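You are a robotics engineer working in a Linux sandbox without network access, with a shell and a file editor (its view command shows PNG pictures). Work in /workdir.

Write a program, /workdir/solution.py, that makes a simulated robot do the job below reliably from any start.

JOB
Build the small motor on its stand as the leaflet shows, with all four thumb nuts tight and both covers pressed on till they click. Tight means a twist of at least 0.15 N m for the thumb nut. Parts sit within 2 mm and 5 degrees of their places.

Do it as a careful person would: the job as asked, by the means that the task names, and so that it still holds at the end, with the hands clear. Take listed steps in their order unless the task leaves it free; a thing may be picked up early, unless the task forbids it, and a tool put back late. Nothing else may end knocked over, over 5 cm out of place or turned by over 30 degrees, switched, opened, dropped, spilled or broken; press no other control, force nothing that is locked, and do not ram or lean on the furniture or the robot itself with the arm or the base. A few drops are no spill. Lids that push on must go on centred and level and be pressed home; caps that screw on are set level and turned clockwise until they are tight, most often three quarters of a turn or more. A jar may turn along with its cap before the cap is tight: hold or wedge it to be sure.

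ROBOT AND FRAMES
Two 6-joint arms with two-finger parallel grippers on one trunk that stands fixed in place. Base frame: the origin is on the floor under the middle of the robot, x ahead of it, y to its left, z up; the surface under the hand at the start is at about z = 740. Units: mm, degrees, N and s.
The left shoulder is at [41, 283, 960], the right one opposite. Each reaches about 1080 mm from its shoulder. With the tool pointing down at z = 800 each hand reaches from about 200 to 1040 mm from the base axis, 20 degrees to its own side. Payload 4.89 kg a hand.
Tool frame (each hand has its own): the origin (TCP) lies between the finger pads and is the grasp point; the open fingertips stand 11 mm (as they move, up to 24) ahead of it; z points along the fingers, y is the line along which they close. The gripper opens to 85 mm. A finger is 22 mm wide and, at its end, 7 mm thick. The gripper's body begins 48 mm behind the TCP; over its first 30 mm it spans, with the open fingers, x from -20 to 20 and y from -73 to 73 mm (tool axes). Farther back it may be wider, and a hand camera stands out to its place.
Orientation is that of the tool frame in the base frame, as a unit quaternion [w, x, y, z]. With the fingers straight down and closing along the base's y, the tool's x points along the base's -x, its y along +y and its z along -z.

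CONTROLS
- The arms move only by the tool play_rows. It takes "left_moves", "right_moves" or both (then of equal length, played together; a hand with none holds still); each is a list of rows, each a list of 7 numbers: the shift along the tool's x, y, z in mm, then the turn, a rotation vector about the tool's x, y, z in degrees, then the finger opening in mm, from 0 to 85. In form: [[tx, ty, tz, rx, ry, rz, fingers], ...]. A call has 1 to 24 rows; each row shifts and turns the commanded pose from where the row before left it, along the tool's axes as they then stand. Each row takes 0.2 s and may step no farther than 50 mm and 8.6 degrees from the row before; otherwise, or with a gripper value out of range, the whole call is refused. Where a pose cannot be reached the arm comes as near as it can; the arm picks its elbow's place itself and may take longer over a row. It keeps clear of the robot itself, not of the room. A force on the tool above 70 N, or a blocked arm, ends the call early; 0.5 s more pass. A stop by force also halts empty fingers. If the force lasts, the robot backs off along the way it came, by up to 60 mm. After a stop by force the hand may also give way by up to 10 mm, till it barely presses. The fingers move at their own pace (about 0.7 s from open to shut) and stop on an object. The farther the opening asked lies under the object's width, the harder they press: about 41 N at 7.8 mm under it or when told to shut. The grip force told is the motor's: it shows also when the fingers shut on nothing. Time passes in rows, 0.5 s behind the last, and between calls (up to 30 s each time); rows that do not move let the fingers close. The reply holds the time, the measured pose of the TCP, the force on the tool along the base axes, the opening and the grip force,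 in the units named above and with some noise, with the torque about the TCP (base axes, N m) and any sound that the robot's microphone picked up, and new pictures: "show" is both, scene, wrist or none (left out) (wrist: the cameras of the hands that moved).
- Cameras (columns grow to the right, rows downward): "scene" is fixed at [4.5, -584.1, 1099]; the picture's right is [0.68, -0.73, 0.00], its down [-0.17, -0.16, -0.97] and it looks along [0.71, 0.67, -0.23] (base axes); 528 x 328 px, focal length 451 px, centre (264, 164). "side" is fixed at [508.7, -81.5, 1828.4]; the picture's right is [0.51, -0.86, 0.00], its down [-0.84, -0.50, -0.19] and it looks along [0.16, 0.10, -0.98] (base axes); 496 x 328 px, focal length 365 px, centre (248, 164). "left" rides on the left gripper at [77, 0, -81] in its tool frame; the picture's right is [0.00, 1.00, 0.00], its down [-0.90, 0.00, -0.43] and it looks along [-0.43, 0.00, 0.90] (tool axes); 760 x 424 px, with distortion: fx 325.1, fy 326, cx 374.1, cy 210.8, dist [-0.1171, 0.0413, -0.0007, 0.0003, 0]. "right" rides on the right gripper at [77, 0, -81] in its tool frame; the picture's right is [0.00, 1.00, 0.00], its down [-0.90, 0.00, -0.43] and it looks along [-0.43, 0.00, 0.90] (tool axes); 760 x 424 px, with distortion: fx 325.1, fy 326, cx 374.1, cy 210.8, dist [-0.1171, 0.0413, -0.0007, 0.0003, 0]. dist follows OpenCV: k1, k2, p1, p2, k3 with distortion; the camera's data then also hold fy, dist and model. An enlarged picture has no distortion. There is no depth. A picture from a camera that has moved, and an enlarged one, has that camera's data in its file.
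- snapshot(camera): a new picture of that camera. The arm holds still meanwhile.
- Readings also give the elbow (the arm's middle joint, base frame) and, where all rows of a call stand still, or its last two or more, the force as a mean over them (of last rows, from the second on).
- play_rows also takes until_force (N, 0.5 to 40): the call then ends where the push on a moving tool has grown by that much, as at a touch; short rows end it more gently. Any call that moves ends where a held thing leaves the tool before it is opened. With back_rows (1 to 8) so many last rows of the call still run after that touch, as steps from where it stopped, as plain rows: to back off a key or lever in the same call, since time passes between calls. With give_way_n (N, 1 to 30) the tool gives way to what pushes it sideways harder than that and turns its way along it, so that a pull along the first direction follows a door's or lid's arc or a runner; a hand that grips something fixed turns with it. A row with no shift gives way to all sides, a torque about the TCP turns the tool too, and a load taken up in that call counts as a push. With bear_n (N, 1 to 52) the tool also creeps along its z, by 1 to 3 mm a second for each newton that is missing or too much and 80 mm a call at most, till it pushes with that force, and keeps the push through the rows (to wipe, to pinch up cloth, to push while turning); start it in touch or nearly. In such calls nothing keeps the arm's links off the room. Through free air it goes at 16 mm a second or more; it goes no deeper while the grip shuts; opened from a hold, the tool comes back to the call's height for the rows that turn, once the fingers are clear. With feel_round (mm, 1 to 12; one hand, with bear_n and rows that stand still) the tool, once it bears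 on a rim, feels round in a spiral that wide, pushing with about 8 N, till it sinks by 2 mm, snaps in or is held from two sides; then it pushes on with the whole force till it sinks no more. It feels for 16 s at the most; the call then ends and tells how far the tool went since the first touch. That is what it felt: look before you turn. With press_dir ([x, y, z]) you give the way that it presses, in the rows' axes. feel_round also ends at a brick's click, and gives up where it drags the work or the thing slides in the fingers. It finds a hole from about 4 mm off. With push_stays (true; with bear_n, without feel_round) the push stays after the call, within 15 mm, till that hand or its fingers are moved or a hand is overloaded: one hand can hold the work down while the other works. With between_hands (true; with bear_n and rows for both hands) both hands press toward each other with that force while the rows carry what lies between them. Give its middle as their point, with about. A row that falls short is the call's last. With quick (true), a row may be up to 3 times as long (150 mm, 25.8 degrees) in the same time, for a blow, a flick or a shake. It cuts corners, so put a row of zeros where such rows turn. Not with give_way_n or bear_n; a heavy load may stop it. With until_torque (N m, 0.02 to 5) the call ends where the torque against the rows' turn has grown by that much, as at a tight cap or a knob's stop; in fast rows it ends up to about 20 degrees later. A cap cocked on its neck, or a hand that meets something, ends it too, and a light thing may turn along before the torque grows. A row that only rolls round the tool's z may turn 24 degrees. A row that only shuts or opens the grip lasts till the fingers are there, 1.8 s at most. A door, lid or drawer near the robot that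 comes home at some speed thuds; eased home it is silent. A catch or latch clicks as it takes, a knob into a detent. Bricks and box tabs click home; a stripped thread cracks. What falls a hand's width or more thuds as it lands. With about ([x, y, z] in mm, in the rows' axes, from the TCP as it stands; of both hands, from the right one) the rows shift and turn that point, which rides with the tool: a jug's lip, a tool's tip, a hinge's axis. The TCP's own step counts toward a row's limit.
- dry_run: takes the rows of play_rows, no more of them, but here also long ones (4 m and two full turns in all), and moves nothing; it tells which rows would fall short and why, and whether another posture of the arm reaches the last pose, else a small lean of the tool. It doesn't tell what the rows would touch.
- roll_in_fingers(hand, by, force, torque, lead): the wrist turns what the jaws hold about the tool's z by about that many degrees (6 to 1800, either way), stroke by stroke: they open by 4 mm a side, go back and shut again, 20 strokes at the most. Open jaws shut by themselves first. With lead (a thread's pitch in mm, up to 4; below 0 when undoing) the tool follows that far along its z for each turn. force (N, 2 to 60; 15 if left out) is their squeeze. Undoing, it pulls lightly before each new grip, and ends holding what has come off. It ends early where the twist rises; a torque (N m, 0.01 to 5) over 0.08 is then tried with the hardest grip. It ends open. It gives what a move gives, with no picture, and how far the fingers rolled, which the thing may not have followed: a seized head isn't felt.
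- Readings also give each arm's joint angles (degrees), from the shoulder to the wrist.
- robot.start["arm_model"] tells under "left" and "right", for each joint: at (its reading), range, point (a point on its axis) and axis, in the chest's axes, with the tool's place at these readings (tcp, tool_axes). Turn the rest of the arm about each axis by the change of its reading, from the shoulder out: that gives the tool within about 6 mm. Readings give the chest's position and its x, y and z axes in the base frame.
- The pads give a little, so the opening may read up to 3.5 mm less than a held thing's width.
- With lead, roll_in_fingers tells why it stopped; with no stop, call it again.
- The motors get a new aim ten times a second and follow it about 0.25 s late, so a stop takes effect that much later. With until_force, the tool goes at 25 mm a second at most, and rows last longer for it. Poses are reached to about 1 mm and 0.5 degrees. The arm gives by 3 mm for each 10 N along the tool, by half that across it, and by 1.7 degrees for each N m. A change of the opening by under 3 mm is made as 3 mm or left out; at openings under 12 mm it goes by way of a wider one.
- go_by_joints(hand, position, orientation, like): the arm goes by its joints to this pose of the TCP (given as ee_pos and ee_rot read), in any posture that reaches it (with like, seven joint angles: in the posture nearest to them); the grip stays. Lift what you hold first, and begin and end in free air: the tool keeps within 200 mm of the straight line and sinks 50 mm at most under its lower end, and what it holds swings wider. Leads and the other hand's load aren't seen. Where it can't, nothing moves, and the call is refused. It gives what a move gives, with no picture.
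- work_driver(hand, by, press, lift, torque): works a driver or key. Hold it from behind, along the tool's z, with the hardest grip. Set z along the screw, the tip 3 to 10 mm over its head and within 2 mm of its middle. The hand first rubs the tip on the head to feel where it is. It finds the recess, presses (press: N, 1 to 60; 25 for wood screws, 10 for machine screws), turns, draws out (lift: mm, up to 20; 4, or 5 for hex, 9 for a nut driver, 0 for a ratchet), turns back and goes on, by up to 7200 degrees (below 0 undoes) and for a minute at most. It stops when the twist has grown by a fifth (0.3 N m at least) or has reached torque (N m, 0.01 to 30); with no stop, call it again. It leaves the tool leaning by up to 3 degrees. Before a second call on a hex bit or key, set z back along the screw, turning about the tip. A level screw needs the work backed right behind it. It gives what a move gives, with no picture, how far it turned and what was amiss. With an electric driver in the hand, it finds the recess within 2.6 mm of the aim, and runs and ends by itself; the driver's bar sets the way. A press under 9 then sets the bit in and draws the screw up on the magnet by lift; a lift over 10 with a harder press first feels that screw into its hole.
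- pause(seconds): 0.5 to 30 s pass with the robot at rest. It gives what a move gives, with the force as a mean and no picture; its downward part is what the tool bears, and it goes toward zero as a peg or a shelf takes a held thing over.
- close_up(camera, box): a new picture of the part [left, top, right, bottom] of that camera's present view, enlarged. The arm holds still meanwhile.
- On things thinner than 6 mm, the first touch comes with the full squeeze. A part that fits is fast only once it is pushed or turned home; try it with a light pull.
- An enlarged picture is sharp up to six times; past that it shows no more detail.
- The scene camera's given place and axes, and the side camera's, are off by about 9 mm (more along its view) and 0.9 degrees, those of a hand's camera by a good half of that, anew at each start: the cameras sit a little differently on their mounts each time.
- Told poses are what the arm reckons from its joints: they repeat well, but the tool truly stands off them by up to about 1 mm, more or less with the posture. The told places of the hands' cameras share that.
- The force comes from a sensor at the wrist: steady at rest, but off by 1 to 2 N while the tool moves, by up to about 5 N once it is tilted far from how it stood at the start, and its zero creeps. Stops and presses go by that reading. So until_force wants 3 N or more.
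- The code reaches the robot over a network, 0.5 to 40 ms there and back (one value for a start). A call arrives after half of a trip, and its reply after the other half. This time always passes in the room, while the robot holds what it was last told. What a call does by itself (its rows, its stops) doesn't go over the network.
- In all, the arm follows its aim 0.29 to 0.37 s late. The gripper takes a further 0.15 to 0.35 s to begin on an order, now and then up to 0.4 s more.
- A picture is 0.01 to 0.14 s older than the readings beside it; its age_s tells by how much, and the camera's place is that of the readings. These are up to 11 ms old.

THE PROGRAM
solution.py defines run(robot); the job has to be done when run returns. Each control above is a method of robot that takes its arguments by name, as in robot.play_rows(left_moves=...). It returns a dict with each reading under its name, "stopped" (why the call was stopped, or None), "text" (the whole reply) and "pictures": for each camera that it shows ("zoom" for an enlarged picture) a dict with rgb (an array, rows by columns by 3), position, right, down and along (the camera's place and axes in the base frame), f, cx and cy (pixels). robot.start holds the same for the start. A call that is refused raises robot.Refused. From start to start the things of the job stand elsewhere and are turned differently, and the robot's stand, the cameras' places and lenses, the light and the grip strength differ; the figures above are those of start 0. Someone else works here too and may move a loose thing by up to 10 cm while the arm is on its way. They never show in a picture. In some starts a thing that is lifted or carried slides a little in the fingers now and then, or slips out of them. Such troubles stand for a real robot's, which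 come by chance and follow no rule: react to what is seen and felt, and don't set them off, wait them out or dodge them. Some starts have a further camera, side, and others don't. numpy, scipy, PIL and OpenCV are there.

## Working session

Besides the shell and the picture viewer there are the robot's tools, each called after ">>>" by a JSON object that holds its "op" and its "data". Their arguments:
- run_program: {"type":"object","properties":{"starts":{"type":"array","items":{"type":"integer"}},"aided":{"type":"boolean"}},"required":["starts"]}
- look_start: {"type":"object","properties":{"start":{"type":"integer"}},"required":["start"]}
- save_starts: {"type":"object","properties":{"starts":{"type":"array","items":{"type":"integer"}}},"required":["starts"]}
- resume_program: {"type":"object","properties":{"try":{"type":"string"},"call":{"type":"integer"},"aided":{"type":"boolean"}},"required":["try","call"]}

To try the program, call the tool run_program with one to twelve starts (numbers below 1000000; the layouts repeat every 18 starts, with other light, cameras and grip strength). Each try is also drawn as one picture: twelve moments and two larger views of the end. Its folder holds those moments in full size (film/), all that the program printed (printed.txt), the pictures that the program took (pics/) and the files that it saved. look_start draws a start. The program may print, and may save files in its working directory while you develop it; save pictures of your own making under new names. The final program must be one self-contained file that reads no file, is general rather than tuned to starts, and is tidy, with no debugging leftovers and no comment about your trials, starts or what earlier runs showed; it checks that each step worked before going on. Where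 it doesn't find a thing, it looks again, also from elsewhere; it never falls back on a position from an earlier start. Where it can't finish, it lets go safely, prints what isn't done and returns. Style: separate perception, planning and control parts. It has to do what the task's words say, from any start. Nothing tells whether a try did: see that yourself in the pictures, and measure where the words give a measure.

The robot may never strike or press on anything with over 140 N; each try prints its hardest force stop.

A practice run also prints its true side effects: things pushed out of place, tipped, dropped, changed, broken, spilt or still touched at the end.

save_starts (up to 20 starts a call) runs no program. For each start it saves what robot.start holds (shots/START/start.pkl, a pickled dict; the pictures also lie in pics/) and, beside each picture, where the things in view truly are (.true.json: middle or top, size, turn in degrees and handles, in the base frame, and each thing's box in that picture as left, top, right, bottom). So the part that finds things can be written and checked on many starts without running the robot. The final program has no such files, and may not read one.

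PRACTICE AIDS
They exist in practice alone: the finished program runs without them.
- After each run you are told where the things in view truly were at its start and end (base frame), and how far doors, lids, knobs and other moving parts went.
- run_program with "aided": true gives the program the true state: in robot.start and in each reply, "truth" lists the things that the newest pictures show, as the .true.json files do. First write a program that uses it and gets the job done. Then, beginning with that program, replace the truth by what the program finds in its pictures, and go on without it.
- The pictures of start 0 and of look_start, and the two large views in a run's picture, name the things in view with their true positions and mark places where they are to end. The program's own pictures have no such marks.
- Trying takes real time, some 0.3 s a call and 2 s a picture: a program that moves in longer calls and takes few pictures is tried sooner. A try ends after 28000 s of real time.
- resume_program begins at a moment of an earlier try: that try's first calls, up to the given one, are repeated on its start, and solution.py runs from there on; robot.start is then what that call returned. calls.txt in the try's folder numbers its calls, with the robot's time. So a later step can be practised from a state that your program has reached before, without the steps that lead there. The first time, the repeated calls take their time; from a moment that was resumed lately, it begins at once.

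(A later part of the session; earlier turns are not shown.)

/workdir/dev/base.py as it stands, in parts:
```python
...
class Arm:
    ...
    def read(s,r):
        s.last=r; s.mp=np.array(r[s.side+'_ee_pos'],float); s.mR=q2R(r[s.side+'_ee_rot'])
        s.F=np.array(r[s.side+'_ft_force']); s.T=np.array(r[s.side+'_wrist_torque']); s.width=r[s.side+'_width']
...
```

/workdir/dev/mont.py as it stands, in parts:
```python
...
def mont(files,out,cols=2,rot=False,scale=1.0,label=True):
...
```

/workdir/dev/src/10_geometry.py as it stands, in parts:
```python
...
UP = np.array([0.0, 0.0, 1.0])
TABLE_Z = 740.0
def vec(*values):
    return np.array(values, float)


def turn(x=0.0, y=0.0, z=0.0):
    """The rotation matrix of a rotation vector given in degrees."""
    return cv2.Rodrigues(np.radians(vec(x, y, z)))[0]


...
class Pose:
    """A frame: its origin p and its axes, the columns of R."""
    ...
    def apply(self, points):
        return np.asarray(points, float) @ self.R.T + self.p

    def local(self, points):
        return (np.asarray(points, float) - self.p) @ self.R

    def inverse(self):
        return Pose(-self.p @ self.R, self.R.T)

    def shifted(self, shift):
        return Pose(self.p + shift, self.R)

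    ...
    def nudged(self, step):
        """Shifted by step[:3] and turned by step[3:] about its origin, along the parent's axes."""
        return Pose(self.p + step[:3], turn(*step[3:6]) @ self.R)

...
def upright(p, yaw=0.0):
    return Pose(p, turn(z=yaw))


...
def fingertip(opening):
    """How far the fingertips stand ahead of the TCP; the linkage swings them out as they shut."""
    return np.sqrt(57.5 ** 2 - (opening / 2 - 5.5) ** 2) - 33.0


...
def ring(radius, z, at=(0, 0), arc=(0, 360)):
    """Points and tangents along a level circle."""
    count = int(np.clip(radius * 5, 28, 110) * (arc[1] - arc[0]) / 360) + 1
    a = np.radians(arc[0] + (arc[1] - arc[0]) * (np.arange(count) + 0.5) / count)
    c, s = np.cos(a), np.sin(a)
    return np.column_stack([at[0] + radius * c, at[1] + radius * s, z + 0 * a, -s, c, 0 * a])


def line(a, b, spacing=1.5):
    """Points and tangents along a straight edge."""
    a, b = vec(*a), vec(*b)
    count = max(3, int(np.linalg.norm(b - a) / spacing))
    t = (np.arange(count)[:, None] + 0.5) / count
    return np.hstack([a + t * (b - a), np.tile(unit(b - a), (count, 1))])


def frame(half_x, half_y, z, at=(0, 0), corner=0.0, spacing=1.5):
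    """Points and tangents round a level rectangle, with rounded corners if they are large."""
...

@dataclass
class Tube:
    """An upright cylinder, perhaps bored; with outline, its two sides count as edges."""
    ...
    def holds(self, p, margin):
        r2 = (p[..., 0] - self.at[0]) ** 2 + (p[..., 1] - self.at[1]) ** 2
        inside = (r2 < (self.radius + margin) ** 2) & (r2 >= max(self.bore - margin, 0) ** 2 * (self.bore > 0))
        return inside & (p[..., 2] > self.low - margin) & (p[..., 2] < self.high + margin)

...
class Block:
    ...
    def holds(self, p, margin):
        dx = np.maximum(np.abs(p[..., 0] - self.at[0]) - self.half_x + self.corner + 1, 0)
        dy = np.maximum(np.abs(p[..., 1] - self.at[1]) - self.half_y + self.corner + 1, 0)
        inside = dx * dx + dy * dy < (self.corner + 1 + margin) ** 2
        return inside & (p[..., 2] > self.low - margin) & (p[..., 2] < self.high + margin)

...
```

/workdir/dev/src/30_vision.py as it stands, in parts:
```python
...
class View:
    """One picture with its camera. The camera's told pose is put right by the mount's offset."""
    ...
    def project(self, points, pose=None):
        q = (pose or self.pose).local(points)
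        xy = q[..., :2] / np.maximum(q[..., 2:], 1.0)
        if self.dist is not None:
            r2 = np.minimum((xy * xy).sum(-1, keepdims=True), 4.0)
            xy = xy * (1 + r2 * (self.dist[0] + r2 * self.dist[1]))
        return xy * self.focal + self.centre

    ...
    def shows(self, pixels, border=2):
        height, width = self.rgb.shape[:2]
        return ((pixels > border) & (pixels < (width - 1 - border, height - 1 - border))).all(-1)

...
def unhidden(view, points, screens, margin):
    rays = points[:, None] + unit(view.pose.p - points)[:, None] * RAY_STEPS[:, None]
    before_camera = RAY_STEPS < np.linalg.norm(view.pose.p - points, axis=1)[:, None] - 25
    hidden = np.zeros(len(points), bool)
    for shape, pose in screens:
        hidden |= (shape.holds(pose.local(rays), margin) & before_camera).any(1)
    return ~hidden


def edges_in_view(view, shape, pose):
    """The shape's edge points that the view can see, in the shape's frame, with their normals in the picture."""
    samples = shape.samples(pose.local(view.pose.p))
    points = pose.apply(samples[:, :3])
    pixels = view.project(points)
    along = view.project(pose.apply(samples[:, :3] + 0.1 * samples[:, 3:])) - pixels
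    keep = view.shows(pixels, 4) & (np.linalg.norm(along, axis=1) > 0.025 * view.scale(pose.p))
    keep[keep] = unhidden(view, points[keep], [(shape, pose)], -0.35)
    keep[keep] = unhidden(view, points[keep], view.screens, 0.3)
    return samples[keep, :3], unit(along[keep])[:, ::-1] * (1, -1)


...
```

View /workdir/v/m.png

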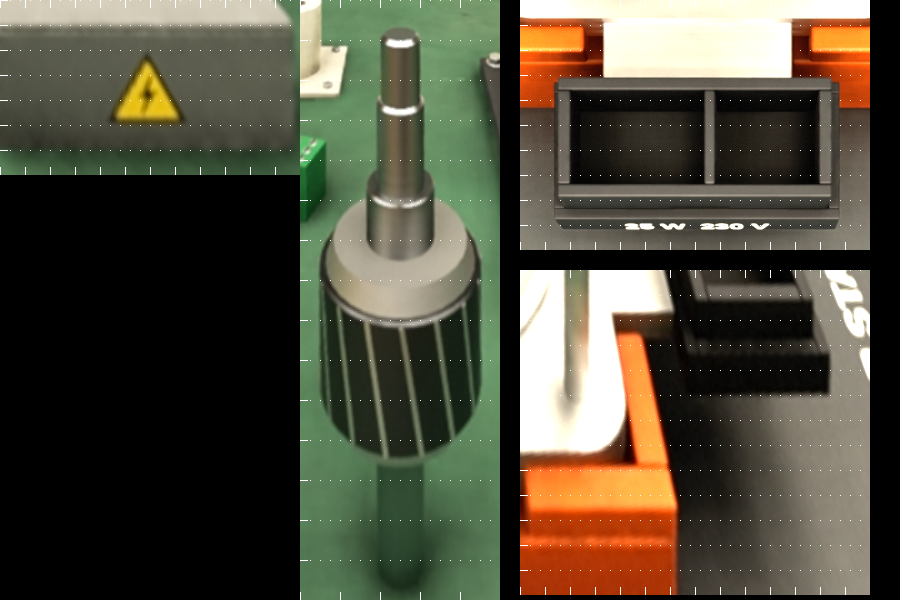

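```bash
cd /workdir/dev; python3 - <<'E'
s=open('src/10_geometry.py').read()
a=s.index('@dataclass\nclass Tube'); 
s=s[:a]+'''def prism_distance(across, z, low, high):
    """Signed distance to an upright prism, given the signed distance to its section."""
    along = np.maximum(low - z, z - high)
    return np.hypot(np.maximum(across, 0), np.maximum(along, 0)) + np.minimum(np.maximum(across, along), 0)


@dataclass
class Tube:
    """An upright cylinder, perhaps bored; with outline, its two sides count as edges."""
    radius: float
    low: float
    high: float
    bore: float = 0.0
    at: tuple = (0.0, 0.0)
    outline: bool = False

    def distance(self, p):
        r = np.hypot(p[..., 0] - self.at[0], p[..., 1] - self.at[1])
        across = np.maximum(r - self.radius, self.bore - r) if self.bore else r - self.radius
        return prism_distance(across, p[..., 2], self.low, self.high)

    def hull(self):
        return np.vstack([ring(self.radius, z, self.at)[::2, :3] for z in (self.low, self.high)])

    def sides(self, eye):
        d = eye[:2] - self.at
        if not self.outline or np.hypot(*d) < self.radius + 8:
            return []
        toward, half = np.arctan2(d[1], d[0]), np.arccos(self.radius / np.hypot(*d))
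        feet = [self.at + self.radius * vec(np.cos(a), np.sin(a)) for a in (toward - half, toward + half)]
        spacing = max(0.6, (self.high - self.low) / 24)
        return [line((*f, self.low + 0.8), (*f, self.high - 0.8), spacing) for f in feet]


@dataclass
class Block:
    """An upright box, its upright edges rounded by corner."""
    half_x: float
    half_y: float
    low: float
    high: float
    at: tuple = (0.0, 0.0)
    corner: float = 0.0

    def distance(self, p):
        dx = np.abs(p[..., 0] - self.at[0]) - self.half_x + self.corner
        dy = np.abs(p[..., 1] - self.at[1]) - self.half_y + self.corner
        across = np.hypot(np.maximum(dx, 0), np.maximum(dy, 0)) + np.minimum(np.maximum(dx, dy), 0)
        return prism_distance(across - self.corner, p[..., 2], self.low, self.high)

    def hull(self):
        return np.vstack([frame(self.half_x, self.half_y, z, self.at, self.corner, 8)[:, :3]
                          for z in (self.low, self.high)] + [self.corners()] * (self.corner <= 3))

    def corners(self):
        return np.array(list(itertools.product((self.at[0] - self.half_x, self.at[0] + self.half_x),
                                               (self.at[1] - self.half_y, self.at[1] + self.half_y),
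                                               (self.low, self.high))), float)

    def sides(self, eye):
        return []


class Shape:
    """Edges to look for in a picture, and the solids that may hide them or stand in the way."""

    def __init__(self, edges=(), solids=()):
        self.edges, self.solids = list(edges), list(solids)

    def samples(self, eye):
        return np.vstack(self.edges + [e for solid in self.solids for e in solid.sides(eye)])

    def distance(self, points):
        return np.min([solid.distance(points) for solid in self.solids], axis=0)
'''
s=s.replace('''    def hull(self):
        return np.vstack([frame(self.half_x, self.half_y, z, self.at, self.corner, 8)[:, :3]
                          for z in (self.low, self.high)] + [self.corners()] * (self.corner <= 3))

    def corners(self):''','''    def hull(self):''')
open('src/10_geometry.py','w').write(s)
s=open('src/30_vision.py').read()
s=s.replace("hidden |= (shape.holds(pose.local(rays), margin) & before_camera).any(1)","hidden |= ((shape.distance(pose.local(rays)) < margin) & before_camera).any(1)")
s=s.replace("keep[keep] = unhidden(view, points[keep], view.screens, 0.3)","keep[keep] = unhidden(view, points[keep], view.screens, -0.1)")
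open('src/30_vision.py','w').write(s)
E
cat > src/20_models.py <<'E'

# =================================================================================================
# Models of the parts, the fixtures and the hand. A part's origin is the middle of its foot.
# =================================================================================================

MAT, BLACK, GREY, GOLD, RED, BLUE, GREEN, UNKNOWN = range(8)


def annulus(inner, outer, z):
    """Points spread over a level ring or disc."""
    return np.vstack([ring(r, z)[::3, :3] for r in np.linspace(inner, outer, 3)])


def panel(half_x, half_y, z, at=(0, 0)):
    """Points spread over a level rectangle."""
    return np.array([(at[0] + x, at[1] + y, z) for x in np.linspace(-half_x, half_x, 7)
                     for y in np.linspace(-half_y, half_y, 7)])


def wall(radius, low, high):
    """Points spread over the side of a cylinder."""
    return np.vstack([ring(radius, z)[::3, :3] for z in np.linspace(low, high, 3)])


def surround(half_x, half_y=None):
    """Points on the bench round a part."""
    return (ring(half_x, 0)[::2] if half_y is None else frame(half_x, half_y, 0, spacing=5))[:, :3]


def box_shape(half_x, half_y, height, more=()):
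    posts = [line((x, y, 1), (x, y, height - 1)) for x in (-half_x + 0.15, half_x - 0.15)
             for y in (-half_y + 0.15, half_y - 0.15)]
    rims = [frame(half_x - 0.1, half_y - 0.1, z, corner=0.8, spacing=0.8) for z in (0.2, height - 0.2)]
    return Shape(rims + posts + list(more), [Block(half_x, half_y, 0, height)])


@dataclass(eq=False)
class Kind:
    """A kind of part: how it looks and how it is held."""
    name: str
    count: int
    shape: Shape
    height: float
    radius: float  # of the circle that holds its footprint
    patches: list  # (points, colours, least share of the points that show one of the colours)
    widths: tuple  # between the pads, for a grip along its x and along its y; one value if round
    depth: float  # how far below its top the fingertips go
    period: float = 0.0  # the turn after which its outline repeats; 0 if round


RODS = [(35.0, 35.0), (35.0, -35.0), (-35.0, -35.0), (-35.0, 35.0)]
SCREWS = [(x, y) for x in (-6, 0, 6) for y in (-4, 4)]

BLOCK = Kind("terminal block", 1, box_shape(10, 9, 24, [ring(2, 24.6, at)[::2] for at in SCREWS]), 24.8, 13.5,
             [(frame(8.7, 7.7, 24)[:, :3], (GREEN,), 0.45),
              (np.array([(*at, 24.6) for at in SCREWS]), (GREY, MAT), 0.3), (surround(15, 14), (MAT,), 0.5)],
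             (20.0, 18.0), 11.0, 180.0)
CAPACITOR = Kind("capacitor", 1, box_shape(13, 9, 26), 26.0, 16.0,
                 [(panel(11, 7, 26), (GOLD,), 0.9), (frame(13.2, 9.2, 22, spacing=3)[:, :3], (GOLD,), 0.0),
                  (surround(18, 14), (MAT,), 0.5)], (26.0, 18.0), 11.0, 180.0)
LID = Kind("terminal box lid", 1, box_shape(29.6, 14.3, 26), 26.0, 33.0,
           [(panel(27, 12, 26), (GREY,), 0.9), (surround(35, 20), (MAT,), 0.6)], (59.2, 28.6), 16.0, 180.0)
BEARING = Kind("bearing", 2,
               Shape([ring(13.25, 9.6), ring(8.5, 9.6), ring(6.75, 10), ring(15.3, 10), ring(16, 9.2),
                      ring(16, 0.7)], [Tube(16, 0, 9.6, 6.1)]), 10.0, 16.0,
               [(annulus(10, 12, 10), (RED,), 0.6), (annulus(1, 4, 10), (BLACK, MAT, GREY), 0.6),
                (surround(22), (MAT,), 0.5)], (32.0,), 5.0)
STATOR = Kind("stator", 1,
              Shape([ring(36.8, 63.9), ring(39.6, 64), ring(20.8, 48.6)],
                    [Tube(41, 0, 62, 37), Tube(40, 0, 64, 37), Tube(37, 0, 48.5, 21), Tube(33, 48, 57, 24)]),
              64.0, 42.0,
              [(ring(38.5, 64)[:, :3], (BLUE,), 0.6), (annulus(26, 30, 58), (RED, GOLD, GREY, BLACK), 0.7),
               (surround(50), (MAT,), 0.5)], (82.5,), 24.0)
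ROTOR = Kind("rotor", 1,
             Shape([ring(3.9, 132), ring(5, 130.8), ring(5.9, 114.4), ring(8.5, 94.2), ring(16.5, 82.1),
                    ring(19.9, 77), ring(20, 44)],
                   [Tube(5, 114, 131, outline=True), Tube(6, 94, 114, outline=True),
                    Tube(8.6, 82, 94, outline=True), Tube(16.5, 38, 82), Tube(20, 44, 77, outline=True),
                    Tube(6, 0, 38, outline=True)]), 132.0, 20.0,
             [(annulus(10.5, 15.5, 82.3), (GREY,), 0.7), (wall(20.3, 50, 72), (BLACK, GREY, MAT), 0.0),
              (ring(24, 77)[::2, :3], (MAT,), 0.5), (annulus(1, 3, 132), (GREY, BLACK), 0.5)], (10.0,), 15.0)
SHIELD = Kind("rear end shield", 1,
              Shape([frame(44, 44, 11, corner=8, spacing=2), frame(44, 44, 3, corner=8, spacing=3),
                     ring(6.8, 21.6), ring(19.9, 23), ring(20.6, 22)] + [ring(2.7, 11, at) for at in RODS],
                    [Block(44, 44, 3, 11, corner=8), Tube(20.6, 11, 22.5, 6.9)]), 23.0, 59.0,
              [(frame(39, 39, 11, corner=14, spacing=4)[:, :3], (GREY,), 0.85), (annulus(10, 18, 23), (GREY,), 0.8),
               (annulus(0.5, 3, 22), (BLACK, MAT), 0.3), (surround(51, 51), (MAT,), 0.6)], (41.0, 41.0), 10.0, 90.0)
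SLEEVE = Kind("spacer sleeve", 4,
              Shape([ring(6.1, 12), ring(6.45, 11.5), ring(2.85, 11.2), ring(6.45, 0.4)],
                    [Tube(6.45, 0, 11.7, 2.9, outline=True)]), 12.0, 6.5,
              [(annulus(1, 4.5, 12), (BLACK,), 0.8), (wall(6.6, 4, 9), (BLACK,), 0.0),
               (surround(11.5), (MAT,), 0.7)], (12.9,), 9.0)
NUT = Kind("thumb nut", 4,
           Shape([ring(2.85, 9.1), ring(3.55, 10), ring(10.2, 10), ring(10.7, 9.3), ring(10.7, 0.5)],
                 [Tube(10.7, 0, 9.6, 2.9, outline=True)]), 10.0, 11.0,
           [(annulus(5, 9, 10), (GOLD,), 0.8), (surround(15.5), (MAT,), 0.7)], (21.4,), 8.0)
WHEEL = Kind("encoder wheel", 1,
             Shape([ring(5.05, 13.4), ring(8.4, 14), ring(9, 13.3), ring(16.9, 1.5), ring(9, 1.5)],
                   [Tube(9, 1.5, 13.6, 5.1, outline=True), Tube(17, 0, 1.5, 5.1)]), 14.0, 17.0,
             [(annulus(6.3, 7.7, 14), (GOLD,), 0.6), (annulus(11, 15.5, 1.5), (GREY, BLACK), 0.6),
              (surround(22), (MAT,), 0.5)], (18.0,), 9.0)
COVER = Kind("encoder cover", 1,
             Shape([ring(21.6, 36), ring(22.9, 34.8), ring(23, 0.2)], [Tube(23, 0, 35.3, outline=True)]), 36.0, 23.0,
             [(annulus(4, 20, 36), (BLACK,), 0.85), (wall(23.2, 6, 30), (BLACK,), 0.0), (surround(30), (MAT,), 0.6)],
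             (46.0,), 16.0)
KINDS = [STATOR, SHIELD, ROTOR, COVER, LID, CAPACITOR, BEARING, WHEEL, BLOCK, NUT, SLEEVE]

# The stand's origin is the middle of the front end shield's upper face; the terminal box lies toward -x.
STAND_HEIGHT = 44.4
BOX_X = -72.2
ROD_TOP = 96.0
ROD_SOLIDS = [Tube(2.5, 0, ROD_TOP - 1.5, at=at, outline=True) for at in RODS]
STAND = Shape([frame(44, 44, 0, corner=8, spacing=2), ring(7.1, 0), ring(17.05, 7.5), ring(19.9, 7.4),
               ring(35.4, 2.5)] + [ring(1.6, ROD_TOP - 0.2, at) for at in RODS],
              [Block(44, 44, -8, 0, corner=8), Tube(20, 0, 7.4, 16.5), Block(12, 27.4, 0, 8.7, (BOX_X, 0)),
               Block(15, 30, -8, 0, (BOX_X, 0)), Block(51, 51, -STAND_HEIGHT, -3),
               Block(97, 71, -STAND_HEIGHT, -33, (-30, 0))] + ROD_SOLIDS)
STAND_PATCHES = [(annulus(22, 40, 0), (GREY,), 0.8), (panel(7, 22, 8, (BOX_X, 0)), (BLACK,), 0.6),
                 (np.vstack([panel(1, 8, -3, (47.5 * s, 38 * t)) for s in (-1, 1) for t in (-1, 1)]
                            + [panel(8, 1, -3, (38 * s, 47.5 * t)) for s in (-1, 1) for t in (-1, 1)]),
                  (RED, GOLD), 0.4)]

POST = Kind("rotor rest", 1, Shape([ring(15, 50)], [Tube(15, 0, 50), Block(28, 28, 0, 7)]), 50.0, 40.0,
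            [(annulus(8, 13, 50), (GREY,), 0.8), (frame(23, 23, 4, spacing=4)[:, :3], (GREY,), 0.8),
             (surround(33, 33), (MAT,), 0.5)], (30.0,), 0.0, 90.0)

# The leaflet is a tent; its origin is the middle of the foot of its front, which leans back along +x.
LEAFLET_FRONT = Pose(R=turn(y=30.0))
LEAFLET_SHEET = Shape([], [Block(3, 217, -5, 312, (3, 0))])
LEAFLET_FLOOR = Shape([], [Block(150, 217, 0, 8, (160, 0))])
LEAFLET_PATCHES = [
    (LEAFLET_FRONT.apply([(0, y, 4) for y in range(-205, 206, 10)]), (GREY,), 0.6),
    (LEAFLET_FRONT.apply([(0, y, z) for y in (-208, 208) for z in range(10, 120, 8)]), (GREY,), 0.6),
    (LEAFLET_FRONT.apply([(0, y, z) for y in range(-200, 201, 25) for z in (20, 45, 70)]), (GREY,), 0.5),
    (np.array([(-7.0, y, 0) for y in range(-225, 226, 10)]), (MAT,), 0.6),
    (np.array([(x, y, 0.0) for x in (0, 4, 8, 12) for y in (-230, -224, 224, 230)]), (MAT,), 0.0)]

CAMERA_MOUNT = Pose((77.0, 0.0, -81.0), turn(y=-25.5) @ turn(z=90.0))  # in the tool frame, as told


def hand_solids(opening):
    """The gripper's pads, finger links, body and camera, in the tool frame."""
    half, tip, solids = opening / 2, fingertip(opening), []
    for s in (-1, 1):
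        solids += [Block(11, 3.75, tip - 37.5, tip, (0, s * (half + 3.75))),
                   Block(8, 4, tip - 38, tip - 7, (0, s * (half + 11))),
                   Block(14, 15, tip - 58, tip - 37, (0, s * (half + 17)))]
    reach = max(half + 32, 62)
    return solids + [Block(20, max(half + 14, 22), -70, tip - 39), Block(14, reach, -100, tip - 52),
                     Block(20, 43, -100, -66), Tube(39, -150, -92), Block(14, 20, -115, -80, (-40, 0)),
                     Block(17, 16, -108, -73, (79, 0)), Block(18, 12, -118, -92, (50, 0))]


def pad_shape(opening):
    """The bright side faces of the two pads, as the hand's own camera sees them."""
    half, tip, edges = opening / 2, fingertip(opening), []
    for s in (-1, 1):
        edges += [line((11, s * (half + y), tip - 34), (11, s * (half + y), tip - 6), 1.0) for y in (1.55, 6.8)]
        edges += [line((11, s * (half + 2), tip - z), (11, s * (half + 6.4), tip - z), 0.4) for z in (2.25, 36.3)]
    return Shape(edges, [Block(1, 1, -1, 0)])
E
cat > src/35_detect.py <<'E'

# =================================================================================================
# Perception: finding things in wide pictures by their colours
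# =================================================================================================

def colour_offsets(view):
    """Each pixel's red, blue and brightness against the green bench top, as logarithms."""
    rgb = cv2.GaussianBlur(view.rgb.astype(np.float32), (0, 0), 0.8) + 5
    log = np.log(rgb)
    red, blue, light = log[..., 0] - log[..., 1], log[..., 2] - log[..., 1], np.log(rgb.mean(2))
    bench = (red < -0.15) & (blue < -0.05) & (red + blue < -0.4) & (rgb[..., 1] > 45)
    if bench.sum() < 200:
        return red + 0.42, blue + 0.35, light - np.log(100.0), light * 0
    red, blue = red - np.median(red[bench]), blue - np.median(blue[bench])
    green = log[..., 1] - np.median(log[..., 1][bench])
    return red, blue, light - np.median(light[bench]), green


def colour_map(view):
    """Sorts the pixels into the colours of the parts; what the view's screens cover is unknown."""
    red, blue, light, green = colour_offsets(view)
    colours = np.full(red.shape, MAT, np.uint8)
    colours[(red + blue > 0.42) & (red > 0.17)] = GREY
    colours[(red < -0.17) & (blue < 0.1) & (red + blue < -0.25)] = GREEN
    colours[(light < -1.25) | ((light < -0.62) & (red + blue > 0.36))] = BLACK
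    colours[(red > 0.36) & (red - blue > 0.62) & (light > -1.2)] = GOLD
    colours[(red > 0.85) & (red + 1.2 * blue > 0.75) & (light > -1.2)] = RED
    colours[(blue > 0.6) & (blue - red > 0.6)] = BLUE
    for shape, pose in view.screens:
        for solid in shape.solids:
            paint(colours, view, pose.apply(solid.hull()), UNKNOWN)
    return colours


def paint(image, view, points, value, rim=2):
    """Fills the outline of a convex body, given by points of its hull."""
    depth = view.pose.local(points)[:, 2]
    if (depth > 20).sum() >= 3:
        pixels = np.clip(view.project(points[depth > 20]), -4000, 4000)
        hull = cv2.convexHull(np.round(pixels).astype(np.int32))
        cv2.fillConvexPoly(image, hull, value)
        cv2.polylines(image, [hull], True, value, 2 * rim)


def colours_at(view, colours, points):
    pixels = view.project(points)
    index = np.clip(np.round(pixels).astype(int), 0, (colours.shape[1] - 1, colours.shape[0] - 1))
    return np.where(view.shows(pixels, 0), colours[index[..., 1], index[..., 0]], UNKNOWN)


def match_patches(view, colours, patches, shape, guess, reach, step, yaws=(0.0,)):
    """The pose near guess at which the patches show their colours best: (score, pose); 0 if none will do."""
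    grid = np.arange(-reach, reach + step / 2, step)
    shifts = np.array([(a, b, 0) for a in grid for b in grid])
    best = (0.0, guess)
    for yaw in yaws:
        pose = guess.nudged(vec(0, 0, 0, 0, 0, yaw))
        total, allowed = np.zeros(len(shifts)), np.ones(len(shifts), bool)
        for points, wanted, least in patches:
            points = pose.apply(points)
            if shape is not None:
                points = points[unhidden(view, points, [(shape, pose)], -0.4)]
            found = colours_at(view, colours, points + shifts[:, None])
            known = (found != UNKNOWN).sum(1)
            share = np.isin(found, wanted).sum(1) / np.maximum(known, 1)
            seen = known >= max(1, 0.4 * len(points))
            allowed &= (seen & (share >= least)) | (least == 0)
            total += np.where(seen, share, 0.7)
        scores = total * allowed / len(patches)
        top = scores >= scores.max() - 0.004
        if scores.max() > best[0]:
            best = (float(scores.max()), pose.shifted(shifts[top].mean(0)))
    return best


BENCH_X, BENCH_Y = np.arange(380.0, 1200.0, 2.0), np.arange(-720.0, 800.0, 2.0)
BENCH_GRID = np.stack([*np.meshgrid(BENCH_X, BENCH_Y, indexing="ij"), np.zeros((len(BENCH_X), len(BENCH_Y)))], -1)


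def seeds(view, colours, patch, foot, limit=14):
    """Places on the bench at which the first, level patch of a thing shows its colours."""
    points, wanted, least = patch
    found = colours_at(view, colours, BENCH_GRID[::1, ::1] + UP * (foot + points[0, 2]))
    radii = np.hypot(points[:, 0], points[:, 1])
    size = int(radii.max() / 2) + 2
    distance = 2 * np.hypot(*np.mgrid[-size:size + 1, -size:size + 1])
    inner, outer = np.percentile(radii, (0, 60))
    kernel = ((distance >= inner - 1) & (distance <= outer + 1)).astype(np.float32)
    share = cv2.filter2D(np.isin(found, wanted).astype(np.float32), -1, kernel / kernel.sum())
    smooth = cv2.GaussianBlur(share, (0, 0), 1.0 + size / 6)
    clear = cv2.blur((found == MAT).astype(np.float32), (2 * size + 15, 2 * size + 15))
    peaks = (smooth == cv2.dilate(smooth, np.ones((size + 3, size + 3)))) & (share > 0.6 * least) & (clear > 0.06)
    order = np.argsort(-(share + clear)[peaks])[:limit]
    return BENCH_GRID[peaks][order] + UP * foot


@dataclass(eq=False)
class Part:
    kind: Kind
    pose: Pose
    score: float = 0.0


def detect(view, kinds=KINDS):
    """The loose parts that stand upright on the bench in this view."""
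    colours, parts = colour_map(view), []
    for kind in kinds:
        yaws = np.arange(0.0, kind.period or 1.0, 10.0)
        reach = 4.0 if kind.radius < 20 else 8.0
        for seed in seeds(view, colours, kind.patches[0], TABLE_Z):
            if any(np.linalg.norm((seed - p.pose.p)[:2]) < 0.8 * p.kind.radius + 3 for p in parts):
                continue
            score, pose = match_patches(view, colours, kind.patches, kind.shape, upright(seed), reach, reach / 4, yaws)
            if score > 0.7:
                parts.append(Part(kind, pose, score))
    return parts


def find_stand(view):
    colours = colour_map(view)
    found = [match_patches(view, colours, STAND_PATCHES, None, upright(seed), 12, 2, np.arange(-24, 25, 4))
             for seed in seeds(view, colours, STAND_PATCHES[0], TABLE_Z + STAND_HEIGHT)]
    return max(found, key=lambda f: f[0], default=(0.0, None))


def find_leaflet(view, stand):
    """The leaflet stands somewhere behind the stand, facing the robot."""
    colours = colour_map(view)
    loose = [(points, wanted, 0.0) for points, wanted, _ in LEAFLET_PATCHES]
    guess = upright((*stand.apply((230, -80, 0))[:2], TABLE_Z), stand.yaw)
    _, rough = match_patches(view, colours, loose, None, guess, 144, 6, np.arange(-18, 19, 2))
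    return match_patches(view, colours, LEAFLET_PATCHES, None, rough, 16, 2, np.arange(-3, 3.1, 0.5))
E
cat >> lib.py <<'E'
PAL=np.array([(60,110,60),(0,0,0),(200,200,200),(0,200,255),(0,0,255),(255,60,0),(0,255,0),(120,60,120)],'u1')
def hand_screen(v,w): return (Shape([],hand_solids(w)[:8]),v.told@CAMERA_MOUNT.inverse())
E
cat > t_col.py <<'E'
from lib import *
ims=[]
for s in map(int,sys.argv[1:]):
    d=pickle.load(open(f'/workdir/shots/{s}/start.pkl','rb'))
    v=View(d['pictures']['left' if s%2 else 'right']); ims.append(PAL[colour_map(v)])
mont(ims,'/workdir/v/m.png',2)
E
python3 t_col.py 1 3 4 5 8 12
```

```text
(no output)
```

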